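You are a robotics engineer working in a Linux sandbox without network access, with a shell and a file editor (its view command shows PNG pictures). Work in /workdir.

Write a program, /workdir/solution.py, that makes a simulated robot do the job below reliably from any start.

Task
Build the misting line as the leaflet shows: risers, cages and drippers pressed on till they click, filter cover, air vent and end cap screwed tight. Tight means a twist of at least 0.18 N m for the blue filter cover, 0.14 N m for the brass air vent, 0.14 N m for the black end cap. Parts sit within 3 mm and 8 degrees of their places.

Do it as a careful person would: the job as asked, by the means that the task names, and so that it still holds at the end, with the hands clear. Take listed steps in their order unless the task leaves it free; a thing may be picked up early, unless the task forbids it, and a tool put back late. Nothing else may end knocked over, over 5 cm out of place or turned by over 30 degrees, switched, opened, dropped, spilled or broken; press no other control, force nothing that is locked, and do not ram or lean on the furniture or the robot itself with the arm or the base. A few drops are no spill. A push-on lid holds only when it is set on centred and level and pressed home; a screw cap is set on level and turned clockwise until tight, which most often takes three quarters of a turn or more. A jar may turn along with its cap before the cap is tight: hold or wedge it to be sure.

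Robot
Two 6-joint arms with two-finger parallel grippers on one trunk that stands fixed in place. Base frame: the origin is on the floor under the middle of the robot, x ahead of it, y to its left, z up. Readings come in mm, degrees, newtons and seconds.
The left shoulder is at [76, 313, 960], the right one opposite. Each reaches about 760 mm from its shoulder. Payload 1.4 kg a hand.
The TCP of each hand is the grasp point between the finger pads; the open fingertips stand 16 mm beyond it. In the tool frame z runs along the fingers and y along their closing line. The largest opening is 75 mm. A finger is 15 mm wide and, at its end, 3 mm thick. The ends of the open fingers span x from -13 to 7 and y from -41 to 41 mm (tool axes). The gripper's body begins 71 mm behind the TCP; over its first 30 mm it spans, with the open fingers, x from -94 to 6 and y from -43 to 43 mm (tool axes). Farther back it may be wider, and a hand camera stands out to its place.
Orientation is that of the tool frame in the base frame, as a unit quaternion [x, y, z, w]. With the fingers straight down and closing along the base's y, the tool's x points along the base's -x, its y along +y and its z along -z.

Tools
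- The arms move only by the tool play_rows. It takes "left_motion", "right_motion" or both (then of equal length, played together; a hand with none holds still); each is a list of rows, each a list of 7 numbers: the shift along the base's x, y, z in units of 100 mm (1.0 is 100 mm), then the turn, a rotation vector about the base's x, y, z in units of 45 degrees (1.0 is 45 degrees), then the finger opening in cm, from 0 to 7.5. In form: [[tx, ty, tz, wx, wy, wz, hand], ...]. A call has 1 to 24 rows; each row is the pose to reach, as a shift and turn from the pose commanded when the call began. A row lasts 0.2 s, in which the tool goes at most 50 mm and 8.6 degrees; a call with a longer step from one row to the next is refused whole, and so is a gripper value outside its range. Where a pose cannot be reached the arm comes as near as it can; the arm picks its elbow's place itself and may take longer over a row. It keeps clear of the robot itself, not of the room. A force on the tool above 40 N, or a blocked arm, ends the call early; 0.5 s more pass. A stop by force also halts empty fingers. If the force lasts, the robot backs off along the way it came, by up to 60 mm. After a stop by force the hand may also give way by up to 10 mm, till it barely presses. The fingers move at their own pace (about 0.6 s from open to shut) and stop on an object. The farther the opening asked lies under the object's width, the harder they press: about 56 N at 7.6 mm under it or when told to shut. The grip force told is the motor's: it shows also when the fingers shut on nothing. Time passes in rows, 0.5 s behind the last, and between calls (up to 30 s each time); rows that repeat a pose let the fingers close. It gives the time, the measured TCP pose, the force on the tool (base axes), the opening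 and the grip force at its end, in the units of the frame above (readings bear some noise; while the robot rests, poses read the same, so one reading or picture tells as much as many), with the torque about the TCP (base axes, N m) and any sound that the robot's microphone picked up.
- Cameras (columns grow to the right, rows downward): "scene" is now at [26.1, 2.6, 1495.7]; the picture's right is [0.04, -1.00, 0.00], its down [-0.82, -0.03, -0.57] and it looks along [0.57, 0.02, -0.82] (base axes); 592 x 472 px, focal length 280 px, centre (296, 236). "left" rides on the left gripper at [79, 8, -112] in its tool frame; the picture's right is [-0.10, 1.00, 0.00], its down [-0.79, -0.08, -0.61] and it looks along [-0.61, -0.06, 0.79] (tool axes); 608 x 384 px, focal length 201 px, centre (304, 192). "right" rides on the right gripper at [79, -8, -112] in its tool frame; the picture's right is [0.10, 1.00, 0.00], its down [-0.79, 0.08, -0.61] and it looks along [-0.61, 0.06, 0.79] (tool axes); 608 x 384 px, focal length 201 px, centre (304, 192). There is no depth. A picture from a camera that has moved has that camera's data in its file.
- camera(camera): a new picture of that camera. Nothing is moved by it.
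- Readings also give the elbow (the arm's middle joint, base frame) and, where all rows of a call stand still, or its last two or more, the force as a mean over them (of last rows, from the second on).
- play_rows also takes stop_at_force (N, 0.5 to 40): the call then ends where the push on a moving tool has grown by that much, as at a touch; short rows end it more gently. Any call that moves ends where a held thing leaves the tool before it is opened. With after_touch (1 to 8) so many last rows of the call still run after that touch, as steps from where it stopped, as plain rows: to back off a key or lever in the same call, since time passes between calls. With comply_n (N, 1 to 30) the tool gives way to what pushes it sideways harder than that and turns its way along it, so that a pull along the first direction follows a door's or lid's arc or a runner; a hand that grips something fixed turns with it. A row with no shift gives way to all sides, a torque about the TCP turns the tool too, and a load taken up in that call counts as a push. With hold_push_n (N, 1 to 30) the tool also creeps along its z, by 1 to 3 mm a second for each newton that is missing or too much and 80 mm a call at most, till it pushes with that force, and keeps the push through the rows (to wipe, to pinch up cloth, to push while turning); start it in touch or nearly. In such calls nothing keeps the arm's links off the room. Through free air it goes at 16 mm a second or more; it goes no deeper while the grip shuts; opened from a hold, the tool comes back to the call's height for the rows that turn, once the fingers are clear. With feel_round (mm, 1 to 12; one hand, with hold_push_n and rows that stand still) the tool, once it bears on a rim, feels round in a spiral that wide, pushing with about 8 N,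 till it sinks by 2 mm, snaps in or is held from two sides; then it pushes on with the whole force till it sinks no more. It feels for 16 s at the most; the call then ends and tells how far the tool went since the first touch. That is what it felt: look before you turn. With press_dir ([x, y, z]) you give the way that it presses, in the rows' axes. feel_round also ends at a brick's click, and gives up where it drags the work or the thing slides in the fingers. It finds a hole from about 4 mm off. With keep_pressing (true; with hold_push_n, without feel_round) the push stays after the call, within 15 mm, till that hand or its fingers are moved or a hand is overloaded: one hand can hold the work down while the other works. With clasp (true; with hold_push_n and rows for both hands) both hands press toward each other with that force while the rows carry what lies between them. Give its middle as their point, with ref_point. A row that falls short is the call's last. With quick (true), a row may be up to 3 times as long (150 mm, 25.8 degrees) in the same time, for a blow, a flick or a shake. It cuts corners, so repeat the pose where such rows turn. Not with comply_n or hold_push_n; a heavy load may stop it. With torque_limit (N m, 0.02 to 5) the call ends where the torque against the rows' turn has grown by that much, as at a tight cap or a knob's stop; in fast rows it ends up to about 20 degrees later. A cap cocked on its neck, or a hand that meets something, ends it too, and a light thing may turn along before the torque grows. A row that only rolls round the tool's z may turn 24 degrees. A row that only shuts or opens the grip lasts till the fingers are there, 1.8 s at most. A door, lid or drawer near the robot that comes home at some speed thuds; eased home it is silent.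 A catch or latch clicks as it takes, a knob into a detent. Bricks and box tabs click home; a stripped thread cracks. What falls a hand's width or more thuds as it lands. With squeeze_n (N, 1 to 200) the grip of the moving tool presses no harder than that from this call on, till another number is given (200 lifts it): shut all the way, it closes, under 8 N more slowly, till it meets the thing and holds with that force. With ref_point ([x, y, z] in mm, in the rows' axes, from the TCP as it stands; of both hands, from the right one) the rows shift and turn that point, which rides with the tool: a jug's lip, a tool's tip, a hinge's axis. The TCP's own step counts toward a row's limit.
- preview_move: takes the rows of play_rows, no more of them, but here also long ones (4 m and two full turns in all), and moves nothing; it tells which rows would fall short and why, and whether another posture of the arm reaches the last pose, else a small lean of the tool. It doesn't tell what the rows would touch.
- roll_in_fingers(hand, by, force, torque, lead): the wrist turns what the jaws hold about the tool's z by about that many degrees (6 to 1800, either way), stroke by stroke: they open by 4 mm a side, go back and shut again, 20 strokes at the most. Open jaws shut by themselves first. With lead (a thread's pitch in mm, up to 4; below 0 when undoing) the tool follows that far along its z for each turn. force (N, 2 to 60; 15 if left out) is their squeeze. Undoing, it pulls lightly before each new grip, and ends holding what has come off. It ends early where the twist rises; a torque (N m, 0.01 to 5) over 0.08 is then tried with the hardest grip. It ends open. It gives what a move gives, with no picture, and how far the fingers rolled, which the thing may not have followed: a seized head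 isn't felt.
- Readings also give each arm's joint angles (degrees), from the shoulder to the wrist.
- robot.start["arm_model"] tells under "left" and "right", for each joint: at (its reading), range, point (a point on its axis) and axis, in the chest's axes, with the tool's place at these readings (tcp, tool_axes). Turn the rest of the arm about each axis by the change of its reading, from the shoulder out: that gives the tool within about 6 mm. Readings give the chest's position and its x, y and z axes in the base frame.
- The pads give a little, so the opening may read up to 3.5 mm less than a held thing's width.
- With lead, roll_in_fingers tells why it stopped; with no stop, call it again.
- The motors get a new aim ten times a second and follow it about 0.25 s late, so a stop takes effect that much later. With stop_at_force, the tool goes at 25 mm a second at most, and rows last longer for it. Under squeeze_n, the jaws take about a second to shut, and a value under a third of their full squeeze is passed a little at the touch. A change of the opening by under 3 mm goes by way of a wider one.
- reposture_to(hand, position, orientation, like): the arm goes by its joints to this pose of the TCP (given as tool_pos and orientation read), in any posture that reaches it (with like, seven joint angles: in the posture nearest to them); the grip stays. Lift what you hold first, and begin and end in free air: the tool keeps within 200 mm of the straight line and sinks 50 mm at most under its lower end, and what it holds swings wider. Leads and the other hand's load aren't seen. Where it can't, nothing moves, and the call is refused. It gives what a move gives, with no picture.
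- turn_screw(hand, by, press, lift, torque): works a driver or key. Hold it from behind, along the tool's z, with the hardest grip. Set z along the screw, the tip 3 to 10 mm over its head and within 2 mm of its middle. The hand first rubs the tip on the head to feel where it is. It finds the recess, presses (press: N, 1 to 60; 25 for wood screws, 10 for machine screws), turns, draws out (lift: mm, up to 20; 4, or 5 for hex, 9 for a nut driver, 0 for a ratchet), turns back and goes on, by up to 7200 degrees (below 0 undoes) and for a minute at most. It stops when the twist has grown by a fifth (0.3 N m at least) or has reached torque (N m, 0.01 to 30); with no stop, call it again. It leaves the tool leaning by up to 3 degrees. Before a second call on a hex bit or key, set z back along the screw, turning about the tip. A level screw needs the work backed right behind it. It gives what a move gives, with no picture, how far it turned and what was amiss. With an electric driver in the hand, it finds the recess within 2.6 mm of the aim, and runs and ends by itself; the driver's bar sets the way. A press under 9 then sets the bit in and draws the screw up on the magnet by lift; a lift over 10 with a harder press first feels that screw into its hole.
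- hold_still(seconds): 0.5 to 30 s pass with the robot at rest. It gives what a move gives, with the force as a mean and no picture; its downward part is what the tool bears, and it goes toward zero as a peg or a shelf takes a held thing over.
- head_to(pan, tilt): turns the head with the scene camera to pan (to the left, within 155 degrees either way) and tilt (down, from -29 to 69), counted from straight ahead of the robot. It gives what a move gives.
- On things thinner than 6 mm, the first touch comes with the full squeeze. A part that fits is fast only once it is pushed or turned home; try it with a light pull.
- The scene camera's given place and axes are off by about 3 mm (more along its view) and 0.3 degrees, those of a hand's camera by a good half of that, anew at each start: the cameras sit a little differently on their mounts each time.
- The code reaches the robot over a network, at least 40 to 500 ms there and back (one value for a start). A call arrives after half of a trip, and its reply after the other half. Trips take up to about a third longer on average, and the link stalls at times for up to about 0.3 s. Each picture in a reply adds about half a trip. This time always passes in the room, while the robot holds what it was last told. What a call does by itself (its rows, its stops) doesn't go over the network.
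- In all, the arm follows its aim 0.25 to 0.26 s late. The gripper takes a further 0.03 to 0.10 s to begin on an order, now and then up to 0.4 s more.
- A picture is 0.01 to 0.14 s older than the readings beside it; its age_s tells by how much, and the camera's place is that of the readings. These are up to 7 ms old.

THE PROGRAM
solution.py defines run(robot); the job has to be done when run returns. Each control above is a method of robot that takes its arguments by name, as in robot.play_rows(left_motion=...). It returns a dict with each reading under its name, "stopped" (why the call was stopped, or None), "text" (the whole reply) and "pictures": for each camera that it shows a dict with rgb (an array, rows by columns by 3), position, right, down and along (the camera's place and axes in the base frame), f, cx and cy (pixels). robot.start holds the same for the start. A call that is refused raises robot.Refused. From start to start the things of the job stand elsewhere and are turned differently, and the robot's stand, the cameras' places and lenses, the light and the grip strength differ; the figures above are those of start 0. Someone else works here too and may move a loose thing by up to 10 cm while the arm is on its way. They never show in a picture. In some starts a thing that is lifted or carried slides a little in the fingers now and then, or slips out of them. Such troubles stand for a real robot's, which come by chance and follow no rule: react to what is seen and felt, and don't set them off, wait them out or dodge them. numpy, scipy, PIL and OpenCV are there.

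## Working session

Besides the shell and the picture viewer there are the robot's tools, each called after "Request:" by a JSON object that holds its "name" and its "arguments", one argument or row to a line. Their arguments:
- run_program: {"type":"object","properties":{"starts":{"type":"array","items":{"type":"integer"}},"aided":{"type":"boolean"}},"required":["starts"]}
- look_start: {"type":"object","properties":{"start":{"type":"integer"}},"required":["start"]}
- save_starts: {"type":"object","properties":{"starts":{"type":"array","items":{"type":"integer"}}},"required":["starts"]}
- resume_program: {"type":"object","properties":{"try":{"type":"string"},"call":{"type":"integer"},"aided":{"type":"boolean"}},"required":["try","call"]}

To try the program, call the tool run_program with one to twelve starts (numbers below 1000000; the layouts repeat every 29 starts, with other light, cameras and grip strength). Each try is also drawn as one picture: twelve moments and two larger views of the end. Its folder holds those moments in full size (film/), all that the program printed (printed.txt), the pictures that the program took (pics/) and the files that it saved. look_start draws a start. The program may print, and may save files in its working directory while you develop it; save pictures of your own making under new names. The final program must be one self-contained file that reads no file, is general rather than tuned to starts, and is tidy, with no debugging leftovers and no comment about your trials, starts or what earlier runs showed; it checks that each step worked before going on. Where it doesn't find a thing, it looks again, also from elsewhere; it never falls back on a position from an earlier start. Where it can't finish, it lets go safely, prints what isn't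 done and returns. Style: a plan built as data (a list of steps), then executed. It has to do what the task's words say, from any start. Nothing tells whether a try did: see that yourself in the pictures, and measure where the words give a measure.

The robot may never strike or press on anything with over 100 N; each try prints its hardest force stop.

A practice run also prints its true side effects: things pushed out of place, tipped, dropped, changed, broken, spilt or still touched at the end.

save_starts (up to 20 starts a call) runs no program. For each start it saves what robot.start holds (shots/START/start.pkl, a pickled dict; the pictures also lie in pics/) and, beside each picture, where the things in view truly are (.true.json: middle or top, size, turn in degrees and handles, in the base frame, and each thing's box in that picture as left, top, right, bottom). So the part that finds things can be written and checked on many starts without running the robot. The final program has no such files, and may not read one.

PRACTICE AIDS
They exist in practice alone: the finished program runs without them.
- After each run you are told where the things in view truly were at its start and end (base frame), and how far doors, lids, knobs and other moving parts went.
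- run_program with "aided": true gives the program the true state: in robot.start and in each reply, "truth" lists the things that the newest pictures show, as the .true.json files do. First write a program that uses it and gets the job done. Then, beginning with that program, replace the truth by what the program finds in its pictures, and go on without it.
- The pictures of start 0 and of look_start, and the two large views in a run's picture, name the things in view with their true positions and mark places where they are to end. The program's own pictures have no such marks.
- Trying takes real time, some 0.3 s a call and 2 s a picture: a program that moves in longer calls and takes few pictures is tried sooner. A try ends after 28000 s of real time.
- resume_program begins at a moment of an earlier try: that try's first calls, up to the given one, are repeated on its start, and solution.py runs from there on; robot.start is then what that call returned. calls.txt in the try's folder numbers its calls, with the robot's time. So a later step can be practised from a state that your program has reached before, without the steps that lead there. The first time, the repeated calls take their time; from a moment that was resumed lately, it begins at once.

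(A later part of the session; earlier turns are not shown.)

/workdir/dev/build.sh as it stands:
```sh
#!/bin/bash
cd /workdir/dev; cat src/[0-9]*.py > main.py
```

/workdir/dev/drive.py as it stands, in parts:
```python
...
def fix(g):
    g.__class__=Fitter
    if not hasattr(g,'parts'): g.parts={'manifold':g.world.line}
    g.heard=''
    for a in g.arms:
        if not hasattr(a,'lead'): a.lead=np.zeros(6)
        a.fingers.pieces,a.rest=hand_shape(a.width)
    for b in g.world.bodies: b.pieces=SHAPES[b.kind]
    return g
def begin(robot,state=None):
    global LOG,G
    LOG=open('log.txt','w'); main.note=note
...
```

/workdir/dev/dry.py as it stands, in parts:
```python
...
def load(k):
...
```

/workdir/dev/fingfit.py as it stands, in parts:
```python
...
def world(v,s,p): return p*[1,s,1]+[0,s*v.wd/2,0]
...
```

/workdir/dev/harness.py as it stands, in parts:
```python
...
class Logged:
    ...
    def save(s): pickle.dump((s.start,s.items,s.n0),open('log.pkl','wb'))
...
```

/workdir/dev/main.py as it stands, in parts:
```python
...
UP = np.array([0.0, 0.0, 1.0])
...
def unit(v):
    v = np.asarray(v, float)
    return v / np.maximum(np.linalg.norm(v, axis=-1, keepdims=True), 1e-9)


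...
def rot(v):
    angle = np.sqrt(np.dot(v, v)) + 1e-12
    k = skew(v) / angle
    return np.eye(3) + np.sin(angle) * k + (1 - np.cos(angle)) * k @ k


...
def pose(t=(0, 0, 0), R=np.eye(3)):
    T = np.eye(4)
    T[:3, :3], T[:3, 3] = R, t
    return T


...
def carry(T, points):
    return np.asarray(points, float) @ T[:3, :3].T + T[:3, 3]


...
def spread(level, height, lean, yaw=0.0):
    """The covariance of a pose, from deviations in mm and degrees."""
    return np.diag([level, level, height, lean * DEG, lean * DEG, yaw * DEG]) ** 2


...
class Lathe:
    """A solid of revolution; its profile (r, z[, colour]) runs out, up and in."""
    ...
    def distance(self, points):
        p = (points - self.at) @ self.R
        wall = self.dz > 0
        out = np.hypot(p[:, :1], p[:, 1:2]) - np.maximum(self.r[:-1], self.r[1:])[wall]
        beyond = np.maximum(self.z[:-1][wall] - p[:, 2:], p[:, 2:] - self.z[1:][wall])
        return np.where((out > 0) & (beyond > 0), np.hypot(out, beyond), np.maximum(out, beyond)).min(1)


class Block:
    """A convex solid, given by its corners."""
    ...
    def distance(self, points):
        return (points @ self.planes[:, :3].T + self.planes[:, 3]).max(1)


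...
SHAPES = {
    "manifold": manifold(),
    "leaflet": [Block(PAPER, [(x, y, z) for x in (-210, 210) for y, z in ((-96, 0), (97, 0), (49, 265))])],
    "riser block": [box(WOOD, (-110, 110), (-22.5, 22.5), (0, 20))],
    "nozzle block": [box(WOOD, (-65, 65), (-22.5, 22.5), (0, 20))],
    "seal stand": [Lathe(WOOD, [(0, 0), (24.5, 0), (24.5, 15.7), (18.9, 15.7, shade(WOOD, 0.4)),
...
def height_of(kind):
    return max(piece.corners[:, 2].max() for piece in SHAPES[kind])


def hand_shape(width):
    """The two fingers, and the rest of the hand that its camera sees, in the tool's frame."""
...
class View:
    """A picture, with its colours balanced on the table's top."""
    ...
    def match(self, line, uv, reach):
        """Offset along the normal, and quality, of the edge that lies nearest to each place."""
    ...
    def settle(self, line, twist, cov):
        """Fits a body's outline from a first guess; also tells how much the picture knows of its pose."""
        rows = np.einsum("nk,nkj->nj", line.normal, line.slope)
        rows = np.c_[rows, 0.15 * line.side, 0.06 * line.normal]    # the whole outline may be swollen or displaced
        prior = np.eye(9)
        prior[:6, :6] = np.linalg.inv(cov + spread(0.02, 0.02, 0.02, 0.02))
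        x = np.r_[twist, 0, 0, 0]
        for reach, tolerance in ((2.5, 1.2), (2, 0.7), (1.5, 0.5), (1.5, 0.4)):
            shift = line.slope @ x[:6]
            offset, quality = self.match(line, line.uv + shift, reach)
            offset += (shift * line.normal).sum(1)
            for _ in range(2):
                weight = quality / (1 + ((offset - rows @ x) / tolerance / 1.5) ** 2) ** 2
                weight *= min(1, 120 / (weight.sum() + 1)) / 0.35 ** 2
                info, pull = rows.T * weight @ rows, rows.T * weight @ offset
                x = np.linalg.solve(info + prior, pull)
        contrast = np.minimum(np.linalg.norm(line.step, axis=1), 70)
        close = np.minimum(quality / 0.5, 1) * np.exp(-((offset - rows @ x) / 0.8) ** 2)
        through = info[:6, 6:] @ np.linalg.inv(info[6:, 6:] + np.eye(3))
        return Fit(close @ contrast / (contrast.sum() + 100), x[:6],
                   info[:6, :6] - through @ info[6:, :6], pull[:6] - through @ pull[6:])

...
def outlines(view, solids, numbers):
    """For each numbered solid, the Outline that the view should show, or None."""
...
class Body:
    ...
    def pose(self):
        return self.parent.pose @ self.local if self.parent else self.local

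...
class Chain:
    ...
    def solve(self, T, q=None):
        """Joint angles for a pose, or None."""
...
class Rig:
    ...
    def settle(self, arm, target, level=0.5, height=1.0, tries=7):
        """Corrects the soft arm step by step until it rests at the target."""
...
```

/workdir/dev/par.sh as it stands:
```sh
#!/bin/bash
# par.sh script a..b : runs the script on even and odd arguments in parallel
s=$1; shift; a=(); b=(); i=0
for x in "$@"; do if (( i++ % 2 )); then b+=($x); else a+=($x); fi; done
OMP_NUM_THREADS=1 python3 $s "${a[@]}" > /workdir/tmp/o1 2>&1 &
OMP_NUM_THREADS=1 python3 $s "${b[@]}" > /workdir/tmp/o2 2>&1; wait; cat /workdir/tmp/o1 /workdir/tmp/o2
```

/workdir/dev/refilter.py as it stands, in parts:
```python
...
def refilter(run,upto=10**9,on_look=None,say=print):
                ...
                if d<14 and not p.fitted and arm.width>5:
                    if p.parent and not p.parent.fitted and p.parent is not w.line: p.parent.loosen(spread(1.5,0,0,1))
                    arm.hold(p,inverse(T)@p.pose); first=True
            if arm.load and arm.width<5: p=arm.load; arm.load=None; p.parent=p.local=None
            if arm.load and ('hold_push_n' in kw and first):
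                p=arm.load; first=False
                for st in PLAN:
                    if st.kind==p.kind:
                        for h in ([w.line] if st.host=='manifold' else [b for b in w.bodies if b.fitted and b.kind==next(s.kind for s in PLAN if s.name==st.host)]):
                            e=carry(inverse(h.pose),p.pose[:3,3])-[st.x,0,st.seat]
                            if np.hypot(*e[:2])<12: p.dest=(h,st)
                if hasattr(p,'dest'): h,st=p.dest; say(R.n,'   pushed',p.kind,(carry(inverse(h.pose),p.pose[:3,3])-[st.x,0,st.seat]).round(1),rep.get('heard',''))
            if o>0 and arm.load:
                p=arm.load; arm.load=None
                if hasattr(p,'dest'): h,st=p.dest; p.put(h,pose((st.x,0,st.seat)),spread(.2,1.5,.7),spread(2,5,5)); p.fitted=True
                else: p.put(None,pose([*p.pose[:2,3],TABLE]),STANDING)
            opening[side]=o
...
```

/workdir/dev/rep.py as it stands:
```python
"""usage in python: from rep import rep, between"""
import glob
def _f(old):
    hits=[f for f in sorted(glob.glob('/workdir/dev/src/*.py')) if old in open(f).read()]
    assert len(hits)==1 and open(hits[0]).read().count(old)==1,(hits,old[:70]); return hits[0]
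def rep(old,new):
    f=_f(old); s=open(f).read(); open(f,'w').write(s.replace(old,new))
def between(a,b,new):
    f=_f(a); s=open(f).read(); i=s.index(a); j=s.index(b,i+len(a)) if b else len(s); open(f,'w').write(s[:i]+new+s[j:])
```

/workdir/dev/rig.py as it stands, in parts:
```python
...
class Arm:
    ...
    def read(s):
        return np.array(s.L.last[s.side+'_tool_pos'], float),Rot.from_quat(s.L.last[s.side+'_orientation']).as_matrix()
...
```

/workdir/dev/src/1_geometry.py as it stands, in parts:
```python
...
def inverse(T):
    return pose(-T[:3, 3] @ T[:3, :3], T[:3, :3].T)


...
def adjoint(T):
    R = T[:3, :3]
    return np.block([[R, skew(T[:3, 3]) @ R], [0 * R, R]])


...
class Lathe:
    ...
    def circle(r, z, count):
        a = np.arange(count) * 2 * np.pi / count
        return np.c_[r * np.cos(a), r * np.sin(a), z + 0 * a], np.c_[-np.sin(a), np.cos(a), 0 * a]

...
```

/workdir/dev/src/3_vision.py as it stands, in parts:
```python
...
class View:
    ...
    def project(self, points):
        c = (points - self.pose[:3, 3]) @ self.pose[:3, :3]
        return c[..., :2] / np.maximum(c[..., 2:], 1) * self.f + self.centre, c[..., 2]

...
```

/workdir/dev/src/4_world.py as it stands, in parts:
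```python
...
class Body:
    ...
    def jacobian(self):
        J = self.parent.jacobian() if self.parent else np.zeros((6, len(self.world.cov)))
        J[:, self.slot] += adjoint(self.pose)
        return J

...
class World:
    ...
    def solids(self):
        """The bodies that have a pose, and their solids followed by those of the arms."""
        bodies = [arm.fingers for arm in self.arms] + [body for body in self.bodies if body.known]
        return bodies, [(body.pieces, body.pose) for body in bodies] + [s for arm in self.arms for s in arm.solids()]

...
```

View /workdir/start0/pics/000_scene.png

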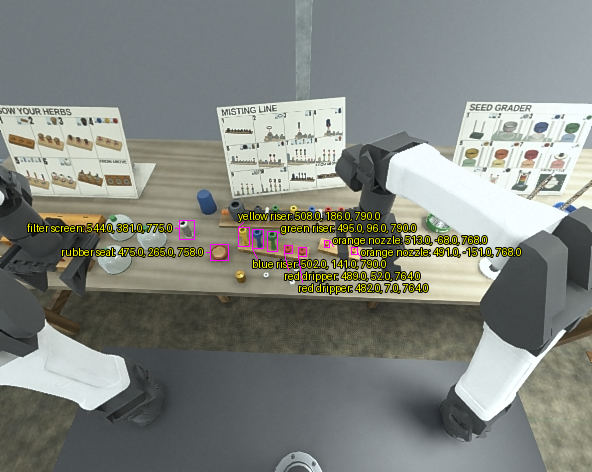

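```bash
cd /workdir; cat tmp/lg.py; cat dev/tfind.py | head -50; cat runs/021_start0/log.txt | grep -v " turn " | cut -c1-170 | head -120; ls runs/021_start0
```

```text
import sys,pickle
sys.path.insert(0,'/workdir/dev')
from harness import *
run,a,b=sys.argv[1],int(sys.argv[2]),int(sys.argv[3])
st,items,n0=pickle.load(open(f'/workdir/runs/{run}/log.pkl','rb'))
for i,(nm,kw,rep) in enumerate(items):
    n=n0+i+1
    if a<=n<=b and nm!='camera':
        side='left' if 'left_motion' in kw or kw.get('hand')=='left' else 'right'
        rows=kw.get(side+'_motion')
        print(n,nm,side,{k:v for k,v in kw.items() if 'motion' not in k}, 'rows',len(rows or []), (np.array(rows[-1])*[100,100,100,45,45,45,10]) if rows else '')
        if len(sys.argv)>4 and rows: print(np.array(rows)*[100,100,100,45,45,45,10])
        if rep: print('    ',rep[side+'_tool_pos'],'w',rep[side+'_width'],'F',rep[side+'_force'],rep['stopped'],extra(rep))
import sys,pickle,json,time
from main import *
from PIL import Image
np.set_printoptions(suppress=True,linewidth=160,precision=2)
KINDS=["manifold","leaflet","riser block","nozzle block","seal stand","seal","green riser","yellow riser","blue riser"]+["dripper"]*2+["nozzle"]*3+["cover","vent","screen","end cap"]+["cage"]*3+["spinner"]*3
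NAMES={'seal':'rubber seal','screen':'filter screen','cover':'blue filter cover','vent':'brass air vent','end cap':'black end cap','dripper':'red dripper','nozzle':'orange nozzle','spinner':'white spinner','cage':'grey cage'}
def draw(w,v,scale=3,crop=None):
    im=cv2.resize(np.clip(v.rgb,0,255).astype(np.uint8),None,fx=scale,fy=scale,interpolation=cv2.INTER_CUBIC)
    for b,l,H in w.sights(v):
        off,q=v.match(l,l.uv,1.5)
        for uv,o,qq in zip(l.uv,off,q):
            x,y=((uv+.5)*scale-.5).round().astype(int); im[y:y+2,x:x+2]=(0,255,0) if qq>.3 and abs(o)<.7 else (255,0,255)
    if crop is not None: im=im[int(crop[1]*scale):int(crop[3]*scale),int(crop[0]*scale):int(crop[2]*scale)]
    return np.ascontiguousarray(im[::-1,::-1]) if v.camera.parent else im
def compare(w,truth):
    out=[]
    for b in w.bodies:
        ts=[t for t in truth if t['name']==NAMES.get(b.kind,b.kind)]
        if not b.known: out.append(f'{b.kind}:NONE'); continue
        if not ts: continue
        d=min(np.linalg.norm(b.pose[:2,3]-t['centre'][:2]) for t in ts)
        if d>(9 if b.kind!="leaflet" else 20): out.append(f"{b.kind}:{d:.0f}({b.score or 0:.2f},{getattr(b,'best',0):.2f})")
    return ' '.join(out)
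if __name__=='__main__':
    ims=[]
    for k in map(int,sys.argv[1:]):
        st=pickle.load(open(f'/workdir/shots/{k}/start.pkl','rb')); t0=time.time()
        truth=[t for c in('scene','left','right') for t in json.load(open(f'/workdir/shots/{k}/pics/000_{c}.true.json'))['things']]
        w=World(); L,R=Arm(w,st,'left'),Arm(w,st,'right'); head=Body(w,'camera'); head.put(None,picture_pose(st['pictures']['scene']),spread(2,3,.3,.3))
        v=View(st['pictures']['scene'],head)
        for b in w.bodies:
            if b.parent is None: w.find(v,b)
        t1=time.time(); w.observe(v)
        print(k,f'{t1-t0:.1f}s {time.time()-t1:.1f}s',w.line.pose[:2,3] if w.line.known else None,compare(w,truth),"|"," ".join(f"{b.best:.2f}" for b in w.bodies[:15]))
        c=v.project(np.array([[560,0,760.]]))[0][0]; ims.append(draw(w,v,3,[c[0]-145,c[1]-100,c[0]-145+290,c[1]+50])[:449,:869])
    if len(ims)%2==0: Image.fromarray(np.vstack([np.hstack(ims[i:i+2]) for i in range(0,min(len(ims),6),2)])).save('/workdir/tmp/a.png')
  [17] survey missing=[]
## seal state 17 t=40.4 real=62 cpu=12
  [17] way arm=left cost=0.02 angles=[35.0 -5.8 -7.9]
  [20] hover part=seal:0.76 moved=[-0 0 -0.02]
  [27] around part=seal:0.71 off=[0.03 0.37 -2.0]
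  [31] grip width=52.60
  [33] held part=seal:0.68 width=52.60 shift=[-0.03 -0.23 0.19 0.09 1.4 -0.06]
  [36] held part=seal:0.70 width=52.60 shift=[-0.12 0.02 0.12 0.05 -0.08 -0.04]
  [40] held part=seal:0.65 width=52.60 shift=[0.07 -0 -0.06 -0.02 0.11 0.02]
  [47] aim aside=[0 0] at=[0.36 -0.29 0.56]
  [48] in at=[0.37 -0.84 -4.5] force=[-1.7 0.4 -0.3]
  [49] push n=3 at=[0.58 2.4 3.1] force=[-1.1 -0.7 3.5]
  [50] push n=5 at=[0.71 2.4 2.8] force=[-2.0 1.0 5.2]
  [54] left part=seal:0.63 at=[0.08 -0.01 0.47] lean=[0.32 0.17]
## screen state 54 t=97.2 real=155 cpu=14
  [54] way arm=left cost=0.00 angles=[35.0 8.9 -7.9]
  [57] hover part=screen:0.79 moved=[-2.9 -1.9 0.03]
  [67] around part=screen:0.79 off=[0.58 -1.1 0.86]
  [69] grip width=22.80
  [71] held part=screen:0.80 width=22.80 shift=[-0.19 -0.32 -0.13 0.13 0.01 -0.09]
  [74] held part=screen:0.68 width=22.80 shift=[0.05 0.02 -0.3 -0 -0.25 0]
  [78] held part=screen:0.64 width=22.80 shift=[0.06 0.01 -0.4 0.01 -0.3 -0.01]
  [85] aim aside=[0 0] at=[2.1 -0.18 4.1]
  [86] in at=[0.59 0.56 -6.6] force=[0.6 0.7 1.3]
  [87] push n=3 at=[-0.48 2.3 0.15] force=[-0.4 -0.2 3.8]
  [91] left part=screen:0.74 at=[0.04 0.01 0.64] lean=[0.16 -0.18]
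## cover state 91 t=149.7 real=257 cpu=16
  [91] way arm=left cost=0.95 angles=[35.0 3.3 -7.9]
  [93] hover part=cover:0.67 moved=[0.09 0 -0.01]
  [98] around part=cover:0.57 off=[0.24 0.16 -1.7]
  [101] grip width=48.80
  [103] held part=cover:0.47 width=48.80 shift=[1.3 0.03 0.08 -0.11 0.41 0.07]
  [106] held part=cover:0.52 width=48.80 shift=[-0.04 0.04 0.06 -0.04 0 0.03]
  [118] held part=cover:0.53 width=48.80 shift=[-0.03 -0.01 -0.01 0 -0.05 -0]
  [122] aim aside=[0 0] at=[0.64 -0.32 1.5]
  [123] in at=[-0.66 0.33 -5.2] force=[0.7 -0.8 -0.1]
  [124] push n=3 at=[-0.15 0.37 5.3] force=[1.2 0.6 2.9]
  [124] stroke range=[-63.9 -7.9 52.1] tilt=35.34
  [208] tighten heading=-58.28 torque=[0.15 -0.53 0.22]
  [215] tighten heading=50.89 torque=[0.16 0.34 0.21]
  [216] tighten heading=50.12 torque=[0.07 0.18 0.35]
  [217] tighten heading=48.42 torque=[0.06 0.09 0.45]
  [218] tighten heading=46.89 torque=[0.15 0.16 0.57]
  [222] left part=cover:0.64 at=[0.44 -0.25 1.2] lean=[0.12 0.19]
## end cap state 222 t=411.5 real=498 cpu=22
  [222] way arm=right cost=0.95 angles=[35.0 34.8 12.2]
  [225] hover part=end cap:0.75 moved=[0.06 0.06 0.1]
  [232] around part=end cap:0.67 off=[-0.1 -0.49 -2.2]
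  [235] grip width=31.60
  [237] held part=end cap:0.71 width=31.60 shift=[-0.14 0.14 -0.6 -0.16 -1.1 0.11]
  [240] held part=end cap:0.65 width=31.60 shift=[0.13 -0.02 -0.22 -0.11 0.01 0.07]
  [245] held part=end cap:0.60 width=31.60 shift=[0.04 -0.01 -0.09 -0 -0.23 0]
  [252] aim aside=[0 0] at=[1.8 -0.02 3.7]
  [253] in at=[-0.94 0.04 -6.0] force=[-3.1 0.2 -0.9]
  [254] push n=3 at=[0.61 -0.57 6.0] force=[-0.5 0.1 3.7]
  [254] stroke range=[-43.7 12.3 72.3] tilt=33.44
  [311] tighten heading=65.31 torque=[-0.17 -0.32 0.01]
  [312] tighten heading=63.14 torque=[-0.01 -0.04 0]
  [313] tighten heading=61.06 torque=[-0.05 0.05 0.06]
  [314] tighten heading=59.19 torque=[-0.1 -0.05 0.01]
  [315] tighten heading=57.43 torque=[-0.09 -0.03 0.06]
  [316] tighten heading=55.46 torque=[-0.06 -0.03 0.06]
  [317] tighten heading=53.50 torque=[-0.16 -0.06 0.02]
  [318] tighten heading=51.25 torque=[-0.07 -0.05 0.05]
  [319] tighten heading=49.58 torque=[-0.09 -0.07 0.07]
  [320] tighten heading=47.80 torque=[0 -0.28 0.05]
  [321] tighten heading=45.62 torque=[-0.08 0.04 0.04]
  [322] tighten heading=43.72 torque=[-0.05 -0.2 0.05]
  [329] tighten heading=69.60 torque=[-0.02 -0.09 0.04]
  [330] tighten heading=67.92 torque=[-0.04 -0.23 0.08]
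  [331] tighten heading=65.94 torque=[-0.12 -0.21 0.03]
  [332] tighten heading=64.35 torque=[-0.09 -0.25 0.06]
  [333] tighten heading=62.28 torque=[-0.06 -0.06 0.07]
  [334] tighten heading=60.46 torque=[0 -0.17 0.05]
  [335] tighten heading=58.00 torque=[0.04 0 0.09]
  [336] tighten heading=56.39 torque=[-0.07 -0.2 0.05]
  [337] tighten heading=53.92 torque=[-0.04 0.03 0.06]
  [338] tighten heading=51.80 torque=[-0.02 0.07 0.07]
  [339] tighten heading=49.99 torque=[0.01 0.07 0.05]
  [340] tighten heading=47.97 torque=[0.01 -0.02 0.03]
  [380] tighten heading=12.46 torque=[-0.01 0.02 0.07]
  [381] tighten heading=10.57 torque=[-0.03 0.12 0.11]
  [382] tighten heading=8.78 torque=[-0.01 -0.05 0.12]
  [383] tighten heading=6.02 torque=[-0.06 0.08 -0.01]
  [384] tighten heading=4.21 torque=[-0.24 0.14 0]
  [385] tighten heading=2.15 torque=[0.02 -0.06 0.05]
  [386] tighten heading=0.26 torque=[-0.01 -0.12 0.01]
  [387] tighten heading=-1.67 torque=[-0.02 0.15 0.07]
  [388] tighten heading=-3.95 torque=[0.07 -0.02 0.04]
  [389] tighten heading=-6.04 torque=[0.34 -0.21 0.07]
  [390] tighten heading=-8.08 torque=[0.24 0.14 0.08]
  [391] tighten heading=-9.76 torque=[0.28 0.1 0.14]
  [399] tighten heading=35.91 torque=[0.02 0.08 0.14]
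  [400] tighten heading=34.44 torque=[-0.09 -0.04 0.15]
  [401] tighten heading=32.33 torque=[-0.03 0.12 0.22]
  [402] tighten heading=31.82 torque=[0.18 0.1 0.52]
  [406] left part=end cap:0.69 at=[0.02 0.2 -0.05] lean=[-0.04 -2.0]
## vent state 406 t=761.5 real=784 cpu=28
  [406] way arm=left cost=2.24 angles=[40.0 -20.3 10.1]
  [410] hover part=vent:0.57 moved=[-0.01 0.03 -0]
  [415] around part=vent:0.58 off=[-0.94 1.2 -1.9]
  [418] grip width=23.70
  [420] held part=vent:0.62 width=23.70 shift=[0.43 -0.09 -0.23 0.12 -0.97 -0.1]
  [423] held part=vent:0.52 width=23.70 shift=[0.01 -0 -0.13 0 -0.23 -0]
  [430] held part=vent:0.59 width=23.70 shift=[-0.03 0.05 0.08 -0.04 0.12 0.03]
  [435] aim aside=[0 0] at=[1.1 -0.05 2.6]
  [437] in at=[-0.62 0.16 -4.7] force=[-0.3 1.1 1.5]
  [438] push n=3 at=[0.19 -0.28 5.7] force=[-1.7 0.3 3.3]
  [438] stroke range=[-5.6 10.4 45.4] tilt=38.94
  [596] tighten heading=24.60 torque=[0.06 0.2 0.13]
  [597] tighten heading=22.64 torque=[0.18 0.22 0.2]
  [598] tighten heading=21.68 torque=[0.12 0.03 0.37]
  [599] tighten heading=20.12 torque=[0.14 0.06 0.47]
  [603] left part=vent:0.66 at=[-0.19 0.45 -1.3] lean=[-0.62 2.1]
## dripper 1 state 603 t=1109.3 real=1005 cpu=35
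  [603] way arm=right cost=0.00 angles=[35.0 35.5 21.3]
  [608] hover part=dripper:0.84 moved=[-0.01 0.09 -0.01]
  [613] around part=dripper:0.50 off=[-0.55 0.65 0.18]
  [616] grip width=22.30
  [617] trouble step=dripper 1 what=the dripper has slipped out
calls.txt
film
film.png
log.pkl
log.txt
pics
printed.txt
solution.py
state
```

```bash
cd /workdir/dev; python3 - <<'E'
s=open('drive.py').read()
s=s.replace("    for b in g.world.bodies: b.pieces=SHAPES[b.kind]\n    return g","    for b in g.world.bodies: b.pieces=SHAPES[b.kind]\n    for b in g.world.members:\n        if isinstance(b,Body) and b.slack is not None and np.ndim(b.slack)==1: b.slack=np.diag(b.slack**2)\n    return g")
open('drive.py','w').write(s)
E
./build.sh; grep -n "held\|around\|left part\|hover" ../runs/021_start0/log.txt | tail -32 | cut -c1-120; grep  "held\|around\|left part\|hover" ../runs/015_start6/log.txt | cut -c1-100; ls ../runs/015_start6/state | sort -n | tr '\n' ' '
```

```text
171:  [627] around part=dripper:0.63 off=[-0.51 0.31 -1.6]
173:  [637] held part=dripper:0.60 width=22.30 shift=[-1.0 0.17 -0.21 -0.3 -2.3 0.21]
174:  [640] held part=dripper:0.55 width=22.30 shift=[-0.15 -0.03 0.06 0.05 -0.45 -0.03]
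175:  [649] held part=dripper:0.51 width=22.30 shift=[-0.18 -0.01 0.15 0.03 -0.39 -0.01]
179:  [662] left part=dripper:0.81 at=[-0 0.02 -0.08] lean=[0.14 -0.14] heard=snap
187:  [786] hover part=green riser:0.74 moved=[-0 -0 0]
188:  [792] around part=green riser:0.69 off=[0.26 -0.33 -0.46]
190:  [795] held part=green riser:0.63 width=20.20 shift=[0.43 0.25 -0.11 -0.27 1.2 0.19]
191:  [798] held part=green riser:0.58 width=20.20 shift=[-0.06 -0.03 -0.61 0.1 -0.59 -0.07]
192:  [802] held part=green riser:0.59 width=20.20 shift=[-0.03 0 -0.2 0.02 -0.21 -0.01]
196:  [811] left part=green riser:0.66 at=[-0.02 -0.08 0.49] lean=[-0.15 -0.45] heard=snap
199:  [813] hover part=yellow riser:0.59 moved=[-0.02 0.01 0]
200:  [819] around part=yellow riser:0.48 off=[0.57 -1.4 -0.83]
202:  [824] held part=yellow riser:0.40 width=20.60 shift=[0 0 0 -0 0 -0]
203:  [827] held part=yellow riser:0.44 width=20.60 shift=[-0.97 -1.7 0.35 0.96 -4.1 -0.82]
204:  [830] held part=yellow riser:0.44 width=20.60 shift=[0.67 0.21 -1.6 -0.14 2.4 0.17]
215:  [886] held part=yellow riser:0.46 width=20.60 shift=[-0.67 0.78 0.55 -0.4 -3.0 0.25]
231:  [946] left part=yellow riser:0.14 at=[-0 -0 -0] lean=[-0 -0]
234:  [950] hover part=blue riser:0.76 moved=[0.02 0.12 0.01]
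235:  [956] around part=blue riser:0.71 off=[2.4 -1.1 -1.2]
237:  [962] held part=blue riser:0.59 width=20.60 shift=[0.21 -1.6 -0.25 0.84 0.26 -0.71]
238:  [965] held part=blue riser:0.61 width=20.60 shift=[-0.14 0.03 0.1 -0.03 -0.17 0.02]
239:  [970] held part=blue riser:0.61 width=20.60 shift=[0.04 0.02 0.08 -0 0.13 0]
243:  [984] left part=blue riser:0.58 at=[-0.1 0.07 0.08] lean=[-0.01 0] heard=snap
246:  [988] hover part=nozzle:0.90 moved=[-0.02 0 0.01]
247:  [997] around part=nozzle:0.57 off=[-0.71 0.5 -2.8]
249:  [1006] held part=nozzle:0.40 width=14.80 shift=[0 -0.01 0.04 -0 0 0]
250:  [1009] held part=nozzle:0.45 width=14.80 shift=[-1.3 -0.35 0.09 0.43 -0.29 -0.31]
251:  [1019] held part=nozzle:0.43 width=14.80 shift=[-1.4 0.43 -0.26 -0.67 -7.2 0.39]
253:  [1021] trouble step=green nozzle what=the part can't be brought to its place as it is held
262:    raise Trouble("the part can't be brought to its place as it is held")
263:main.Trouble: the part can't be brought to its place as it is held
264.pkl 269.pkl 276.pkl 279.pkl 288.pkl 293.pkl 295.pkl 297.pkl 301.pkl 302.pkl 303.pkl 308.pkl 311.pkl 314.pkl 322.pkl 330.pkl 333.pkl 338.pkl 342.pkl 343.pkl 344.pkl 348.pkl 352.pkl 355.pkl 360.pkl 362.pkl 365.pkl 369.pkl 370.pkl 372.pkl 376.pkl 380.pkl 383.pkl 390.pkl 398.pkl 403.pkl 407.pkl 408.pkl 409.pkl 413.pkl 423.pkl 426.pkl 434.pkl 442.pkl grep: ../runs/015_start6/log.txt: No such file or directory
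```

```bash
cd /workdir/dev; python3 ov.py 021_start0 45 795 802 824 886 1006 1019
```

```text
795 fingers:0.80 fingers:0.84 manifold:0.76 leaflet:0.96 riser block:0.86 nozzle block:0.92 seal stand:0.26 cover:0.68 vent:0.67 cage:0.71 cage:0.73 cage:0.71 end cap:0.69 spinner:0.88 yellow riser:0.65 blue riser:0.69 green riser:0.63 dripper:0.70 nozzle:0.82 nozzle:0.81 nozzle:0.86 seal:0.82
802 fingers:0.80 fingers:0.84 manifold:0.74 leaflet:0.97 nozzle block:0.54 seal stand:0.02 cover:0.68 vent:0.54 cage:0.77 cage:0.73 end cap:0.70 green riser:0.59 dripper:0.86 nozzle:0.84
824 fingers:0.88 fingers:0.84 manifold:0.77 leaflet:0.93 riser block:0.86 nozzle block:0.92 seal stand:0.09 cover:0.82 vent:0.37 cage:0.58 cage:0.60 end cap:0.58 spinner:0.86 yellow riser:0.39 blue riser:0.75 green riser:0.85 dripper:0.71 nozzle:0.85 nozzle:0.81 nozzle:0.82 seal:0.85
886 fingers:0.88 fingers:0.84 manifold:0.73 leaflet:0.95 nozzle block:0.54 seal stand:0.02 vent:0.35 cage:0.73 cage:0.68 end cap:0.68 yellow riser:0.39 green riser:0.66 dripper:0.87 nozzle:0.82
1006 fingers:0.93 fingers:0.89 manifold:0.56 leaflet:0.97 nozzle block:0.80 cage:0.53 cage:0.67 cage:0.58 end cap:0.51 blue riser:0.49 dripper:0.53 nozzle:0.35 nozzle:0.71 nozzle:0.82
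1019 fingers:0.93 fingers:0.89 manifold:0.69 leaflet:0.97 nozzle block:0.57 cover:0.67 vent:0.52 cage:0.74 cage:0.73 end cap:0.80 yellow riser:0.03 blue riser:0.72 green riser:0.58 dripper:0.87 nozzle:0.31 nozzle:0.83
```

View /workdir/tmp/a.png

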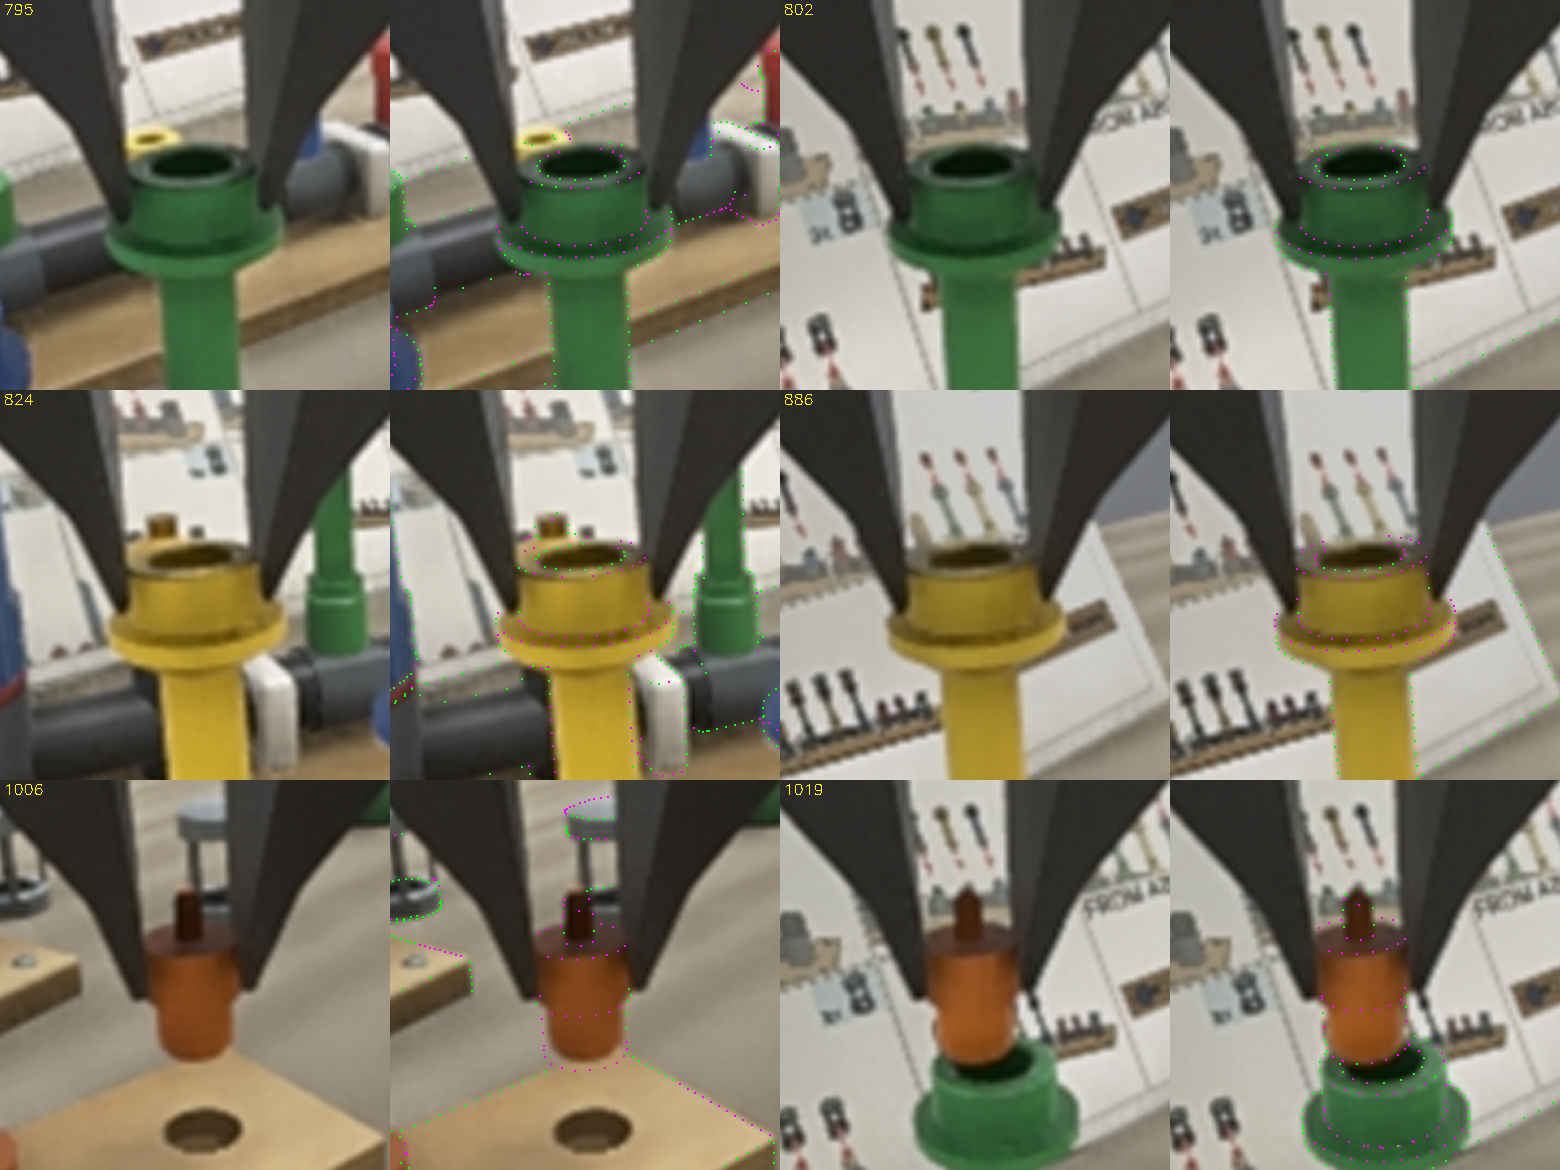

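```bash
cd /workdir/dev; cat > mkcache.py <<'E'
"""caches every hand look of some runs, with the filter's poses"""
from refilter import *
os.makedirs('/workdir/tmp/cache',exist_ok=True)
for run in sys.argv[1:]:
    run,_,upto=run.partition(':'); out=[]
    def on(g,arm,v):
        if not arm or g.robot.n<8: return
        w=g.world; bodies,solids=w.solids(); cam=v.camera.jacobian()
        D=[]
        for b in bodies:
            H=adjoint(inverse(b.pose))@(b.jacobian()-cam); D.append(H@w.cov@H.T)
        out.append(dict(run=run,n=g.robot.n,side=arm.side,rgb=np.clip(v.rgb,0,255).astype(np.uint8),pose=v.pose,f=v.f,centre=v.centre,kinds=[b.kind for b in bodies],poses=[b.pose for b in bodies],doubt=D,
                        held=[b is arm.load for b in bodies],fitted=[b.fitted for b in bodies],scores=[b.score for b in bodies],widths=[a.width for a in g.arms],rest=solids[len(bodies):]))
    refilter(run,int(upto or 10**9),on,say=lambda *a:0); pickle.dump(out,open(f'/workdir/tmp/cache/{run}.pkl','wb')); print(run,len(out))
E
ls ../runs/0{12,13,14,15,16,17,18,19,20}_start6/log.pkl; time ./par.sh mkcache.py 021_start0 021_start1:470 015_start6 013_start6 016_start6 012_start6
```

```text
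../runs/012_start6/log.pkl
../runs/013_start6/log.pkl
../runs/014_start6/log.pkl
../runs/015_start6/log.pkl
../runs/016_start6/log.pkl
../runs/017_start6/log.pkl
../runs/018_start6/log.pkl
../runs/019_start6/log.pkl
../runs/020_start6/log.pkl
021_start0 107
Traceback (most recent call last):
  File "/workdir/dev/mkcache.py", line 14, in <module>
    refilter(run,int(upto or 10**9),on,say=lambda *a:0); pickle.dump(out,open(f'/workdir/tmp/cache/{run}.pkl','wb')); print(run,len(out))
    ~~~~~~~~^^^^^^^^^^^^^^^^^^^^^^^^^^^^^^^^^^^^^^^^^^^
  File "/workdir/dev/refilter.py", line 48, in refilter
    e=carry(inverse(h.pose),p.pose[:3,3])-[st.x,0,st.seat]
                    ^^^^^^
  File "/workdir/dev/main.py", line 537, in pose
    return self.parent.pose @ self.local if self.parent else self.local
           ~~~~~~~~~~~~~~~~~^~~~~~~~~~~~
ValueError: matmul: Input operand 1 does not have enough dimensions (has 0, gufunc core with signature (n?,k),(k,m?)->(n?,m?) requires 1)
021_start1 32
013_start6 29
012_start6 3
real	0m58.126s
user	1m31.589s
sys	0m1.316s
```

```bash
cd /workdir/dev; sed -i 's/if b.fitted and b.kind==next/if b.fitted and b.known and b.kind==next/' refilter.py; time ./par.sh mkcache.py 015_start6 016_start6 017_start6 014_start6 018_start6 019_start6 020_start6 2>&1 | tail -12; cat > shapefit.py <<'E'
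"""fits the Lathe profiles (and blocks) to the cached looks"""
from harness import *
from main import *
import glob
class Cam: parent=None
def view_of(c):
    v=View.__new__(View); v.camera=Cam(); v.pose=c['pose']; v.f=c['f']; v.centre=c['centre']; v.corner=np.array(c['rgb'].shape[1::-1])-1
    v.rgb=c['rgb'].astype(np.float32); v.light=cv2.GaussianBlur((v.rgb/255)**2.2,(0,0),0.6); v.slopes={}; return v
PTS=[]
_s=View.slope
def slope(self,points,T): PTS[:]=[carry(inverse(T),points)]; return _s(self,points,T)
View.slope=slope
def params(pieces):
    """groups of (piece, axis, vertices)"""
    P=[]
    for i,p in enumerate(pieces):
        if isinstance(p,Lathe):
            for ax,a in(('r',p.r),('z',p.z)):
                for val in np.unique(a):
                    if ax=='z' or val>0: P.append((i,ax,np.flatnonzero(a==val),val))
        else:
            for ax in range(3):
                for val in np.unique(p.corners[:,ax]): P.append((i,ax,np.flatnonzero(p.corners[:,ax]==val),val))
    return P
def apply(pieces,P,x):
    out=[]
    for i,p in enumerate(pieces):
        if isinstance(p,Lathe):
            r,z=p.r.copy(),p.z.copy()
            for (j,ax,vs,_),d in zip(P,x):
                if j==i: (r if ax=='r' else z)[vs]+=d
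            out.append(Lathe(p.tone,[(r[0],z[0])]+[(a,b,tuple(c)) for a,b,c in zip(r[1:],z[1:],p.colours)],p.at,p.R))
        else:
            c=p.corners.copy()
            for (j,ax,vs,_),d in zip(P,x):
                if j==i: c[vs,ax]+=d
            out.append(Block(p.tone,c))
    return out
def jac(pieces,P,pts):
    """d point / d parameter"""
    J=np.zeros((len(pts),3,len(P)))
    for i,p in enumerate(pieces):
        if isinstance(p,Lathe):
            l=(pts-p.at)@p.R; r,z=np.hypot(l[:,0],l[:,1]),l[:,2]
            f=np.clip(((r[:,None]-p.r[:-1])*p.dr+(z[:,None]-p.z[:-1])*p.dz)/(p.dr**2+p.dz**2+1e-9),0,1)
            d=np.hypot(r[:,None]-p.r[:-1]-f*p.dr,z[:,None]-p.z[:-1]-f*p.dz); s=d.argmin(1); on=d.min(1)<.01; f=f[np.arange(len(s)),s]
            for k,(j,ax,vs,_) in enumerate(P):
                if j==i:
                    w=on*(np.isin(s,vs)*(1-f)+np.isin(s+1,vs)*f)
                    J[:,:,k]+=w[:,None]*((unit(l*[1,1,0]) if ax=='r' else UP)@p.R.T)
        else:
            on=np.abs(p.distance(pts))<.01
            for k,(j,ax,vs,_) in enumerate(P):
                if j==i: J[:,ax,k]+=on*(np.abs(pts[:,ax]-p.corners[vs[0],ax])<.01)
    return J
CACHE=[c for f in sorted(glob.glob('/workdir/tmp/cache/*.pkl')) for c in pickle.load(open(f,'rb'))]
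def solids_of(c,shapes): return [(hand_shape(c['widths'][i])[0] if k=='fingers' else shapes.get(k,SHAPES[k]),T) for i,(k,T) in enumerate(zip(c['kinds'],c['poses']))]+c['rest']
def fitkind(kinds,far=230,rounds=4,most=70):
    P=params(SHAPES[kinds[0]]); x=np.zeros(len(P)); rng=np.random.default_rng(0)
    S=[(c,i) for c in CACHE for i,k in enumerate(c['kinds']) if k in kinds and (c['scores'][i] or 0)>.27 and np.linalg.norm(c['poses'][i][:3,3]-c['pose'][:3,3])<far]
    S.sort(key=lambda s:np.linalg.norm(s[0]['poses'][s[1]][:3,3]-s[0]['pose'][:3,3])*(.7 if s[0]['held'][s[1]] else 1)+rng.uniform(0,60)); S=S[:most]; tw=[np.zeros(6) for s in S]
    for it in range(rounds):
        shapes={k:apply(SHAPES[k],P,x) for k in kinds}; A=np.eye(len(P))/1.0**2; b=-A@x; sc=[]
        for n,(c,i) in enumerate(S):
            v=view_of(c); so=solids_of(c,shapes); so[i]=(so[i][0],so[i][1]@pose(tw[n][:3],rot(tw[n][3:]))); l=outlines(v,so,[i])[0]
            if l is None: continue
            Js=np.einsum('nk,nkj,njp->np',l.normal,l.slope[:,:,:3],jac(so[i][0],P,PTS[0]))
            D=c['doubt'][i]+(spread(.2,.2,.1,.1) if kinds[0]=='manifold' else spread(.5,.4,1,.3))
            fit=v.settle(l,np.zeros(6),D); sc.append((fit.score,c['held'][i]))
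            rows=np.c_[np.einsum('nk,nkj->nj',l.normal,l.slope),.08*l.side,.06*l.normal]
            sh=l.slope@fit.twist; off,q=v.match(l,l.uv+sh,2.2 if it<2 else 1.5); w=q/(1+(off/(1.6 if it<2 else .8))**2)**2; off=off+(sh*l.normal).sum(1)
            w*=min(1,120/(w.sum()+1))/.35**2
            pr=np.eye(9); pr[:6,:6]=np.linalg.inv(D); g=rows.T*w@off-pr@np.r_[tw[n],0,0,0]; N=np.linalg.inv(rows.T*w@rows+pr); C=Js.T*w@rows
            A+=.2*(Js.T*w@Js-C@N@C.T); b+=.2*(Js.T*w@off-C@N@g); tw[n]=tw[n]+(N@g)[:6]
        x=x+np.linalg.solve(A,b); sd=np.sqrt(np.diag(np.linalg.inv(A))); sc=np.array(sc)
        if it in(0,rounds-1): print(kinds[0],len(sc),'free %.2f'%np.median(sc[sc[:,1]==0,0]),'held %.2f(%d)'%(np.median(sc[sc[:,1]==1,0]),sc[:,1].sum()) if sc[:,1].any() else '')
    print('   ',' '.join(f'{j if len(SHAPES[kinds[0]])>1 else ""}{"xyz"[ax] if isinstance(ax,int) else ax}{val:g}>{val+d:.2f}'+('?' if s>.25 else '') for (j,ax,vs,val),d,s in zip(P,x,sd) if s<.6))
if __name__=='__main__':
    for k in sys.argv[1:]: fitkind([c+' riser' for c in('green','blue','yellow')] if k=='riser' else [k.replace('_',' ')],far=900 if k=='manifold' else 260)
E
python3 - <<'E'
from rep import rep
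rep("""             & (size > np.where(side, 14, 22)) & (crowd < 0.45 * size))""","""             & (size > np.where(side, 14, 0.33 * np.linalg.norm(rgb[1:3], axis=2).max(0))) & (crowd < 0.45 * size))""")
E
./build.sh; time ./par.sh shapefit.py riser nozzle spinner cage dripper end_cap vent cover screen seal
```

```text
015_start6 35
017_start6 2
018_start6 0
020_start6 6
Traceback (most recent call last):
  File "/workdir/dev/mkcache.py", line 14, in <module>
    refilter(run,int(upto or 10**9),on,say=lambda *a:0); pickle.dump(out,open(f'/workdir/tmp/cache/{run}.pkl','wb')); print(run,len(out))
    ~~~~~~~~^^^^^^^^^^^^^^^^^^^^^^^^^^^^^^^^^^^^^^^^^^^
  File "/workdir/dev/refilter.py", line 20, in refilter
    else: g=renew(old(run,S[0])); g.robot=R; R.n=S[0]
                          ~^^^
IndexError: list index out of range
green riser 70 free 0.74 held 0.70(18)
green riser 70 free 0.81 held 0.69(18)
    r4.9>4.57 r6.75>6.75 r7.3>7.10 r9.5>9.46 r10.75>10.90 r14.7>14.73 z0>0.87? z14>13.72 z19>18.95 z75>75.12 z78>78.20 z87.8>87.71
spinner 69 free 0.82 held 0.40(4)
spinner 68 free 0.83 held 0.42(4)
    r3.1>3.05 r7.66>7.59 z0>0.10 z10>10.15
dripper 56 free 0.73 held 0.65(3)
dripper 56 free 0.74 held 0.67(3)
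    r2.25>2.29 r3.1>3.14 r4.9>4.73 r11.85>11.88 z0>0.32? z14.4>14.65 z26.3>26.42 z36.2>35.56
vent 47 free 0.51 held 0.62(7)
vent 47 free 0.56 held 0.63(7)
    r5>5.02 r13.4>13.31 z0>-0.05 z34.8>33.30 z38.1>38.03? z44>43.91
screen 53 free 0.81 held 0.79(10)
screen 53 free 0.81 held 0.76(10)
    r8.85>8.88 r11.5>11.54 r12.55>12.59 z0>0.74 z6.7>7.42 z63.2>62.99 z69.9>69.86
nozzle 70 free 0.78 held 0.50(13)
nozzle 69 free 0.78 held 0.53(13)
    r1.5>1.29? r2.45>2.46 r7.1>7.07 r8.1>8.11 z0>0.80 z10.2>10.33 z20>20.00 z26>26.37 z28>28.10?
cage 50 free 0.59 held 0.57(3)
cage 50 free 0.68 held 0.61(3)
    0r11.45>11.42 0r14.65>14.46 0z0>-0.47 0z8.5>8.35 1r8>11.50? 1r14.7>14.64 1z33>32.61 1z40>40.80 1z42.5>42.64
end cap 35 free 0.67 held 0.61(10)
end cap 35 free 0.67 held 0.60(10)
    r16.7>16.68 z0>-0.13 z16.8>16.90
cover 49 free 0.84 held 0.65(11)
cover 49 free 0.87 held 0.67(11)
    r19.9>20.04 r24.4>24.51 r25.5>25.54 r27.45>27.38 z0>-0.20 z19>18.88 z68.3>69.09 z78>77.96
seal 68 free 0.66 held 0.70(9)
seal 66 free 0.74 held 0.75(9)
    r21.9>21.97 r27.15>27.14 z0>0.55 z4>3.91
real	0m16.566s
user	0m16.725s
sys	0m0.216s

real	0m18.360s
user	0m32.014s
sys	0m2.647s
```

```bash
cd /workdir/dev; ./par.sh shapefit.py manifold seal_stand nozzle_block riser_block; cat > close.py <<'E'
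"""close.py kind:index ... : close-ups from the cache with overlays"""
from shapefit import *
from PIL import Image
ims=[]; size=260
for a in sys.argv[1:]:
    kind,_,sel=a.partition(':'); kind=kind.replace('_',' '); held=kind.endswith('*'); kind=kind.strip('*'); kind,_,dx=kind.partition('@')
    off=np.array([float(dx),0,55]) if dx else UP*height_of(kind)/2
    S=[(np.linalg.norm(carry(c['poses'][i],off)-c['pose'][:3,3]),c,i) for c in CACHE for i,k in enumerate(c['kinds']) if k==kind and c['held'][i]==held and c['scores'][i] is not None]
    S=[s for s in sorted(S,key=lambda s:s[0]) if (np.abs(view_of(s[1]).project(carry(s[1]['poses'][s[2]],off)[None])[0][0]-[304,192])<[260,165]).all()]
    for j in map(int,sel.split(',')):
        d,c,i=S[min(j,len(S)-1)]; v=view_of(c); so=solids_of(c,{}); l=outlines(v,so,[i])[0]
        uv=v.project(carry(c['poses'][i],off)[None])[0][0]; h=(26 if dx else max(p.size for p in SHAPES[kind])*1.25+5 if kind!='cage' else 32)*v.f/d*1.15; sc=size/2/h
        M=np.array([[-sc,0,size/2+sc*uv[0]],[0,-sc,size/2+sc*uv[1]]]); raw=cv2.warpAffine(c['rgb'],M,(size,size),flags=cv2.INTER_CUBIC); im=raw.copy(); s=0
        if l:
            fit=v.settle(l,np.zeros(6),c['doubt'][i]+spread(.1 if dx else .4,.2,.05 if dx else .5)); p=l.uv+l.slope@fit.twist; o,q=v.match(l,p,1.5); s=fit.score
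            for pp,oo,qq in zip(p,o,q): cv2.circle(im,tuple((M@[*pp,1]).round().astype(int)),1,(0,255,0) if qq>.3 and abs(oo)<.5 else (255,0,255),-1)
        cv2.putText(raw,f'{c["run"][:3]}:{c["n"]} {s:.2f}',(3,14),0,.45,(255,255,0)); ims.append(np.hstack([raw,im]))
while len(ims)%3: ims.append(0*ims[0])
Image.fromarray(np.vstack([np.hstack(ims[i:i+3]) for i in range(0,len(ims),3)])).save('/workdir/tmp/a.png')
E
python3 close.py vent:0,6 'vent*:2' cage:0,5 'cage*:1' 'spinner*:0,3' end_cap:3 seal_stand:1,4 nozzle:0
```

```text
manifold 70 free 0.62 
manifold 70 free 0.66 
    0x-59.5>-59.17 0x439.5>439.62? 0y-42.1>-42.48 0y42.1>41.61 0z0>0.31 0z11.4>11.38 1r12>11.93 2r8.1>7.95 2z0>0.01 3r13.5>13.50 3r19.6>19.73 3r26.9>26.79 3z55>55.82 3z72>71.87 4r4.1>4.39 4r7.15>7.01 4r12.9>12.94 4z11.4>11.67 4z52>51.85 4z63>63.27 5r9.55>8.53 5r10.7>10.64 5r16.45>16.68 5z11.4>11.60 5z52>51.59? 5z64>63.79 6x96>95.70 6x106>106.18 6y-16.8>-16.39 6y16.8>16.83 6z42.6>42.41 7x283>282.38? 7y-16.8>-17.26 7z42.6>42.91 8r14.35>14.20 8z0>-0.18 8z26>26.10 9r5.3>5.46 9r10.4>10.22 9z62>62.00 10r14.35>14.27 10z0>-0.36 11r5.3>5.32 11r10.4>10.32 11z62>61.89 12r14.35>14.40 12z0>-0.36? 13r5.3>5.40 13r10.4>10.43 13z62>61.90 14r14.35>14.22 14z0>0.94? 15r5.3>5.21 15r10.4>10.41 15z62>61.89 16r14.35>14.62 17r5.3>5.20 17r10.4>10.45 17z62>61.87
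nozzle block 37 free 0.67 
nozzle block 37 free 0.67 
    x-65>-64.63? x65>65.22? y-22.5>-22.50? y22.5>22.71 z0>-0.03? z20>20.03
seal stand 26 free 0.44 
seal stand 26 free 0.45 
    r18.9>18.93 r24.5>23.88 z0>-0.86? z15.7>16.31? z19>18.99?
riser block 54 free 0.60 
riser block 54 free 0.60 
    x-110>-110.07 x110>109.97? y-22.5>-22.53 y22.5>22.55 z0>0.00? z20>19.91
```

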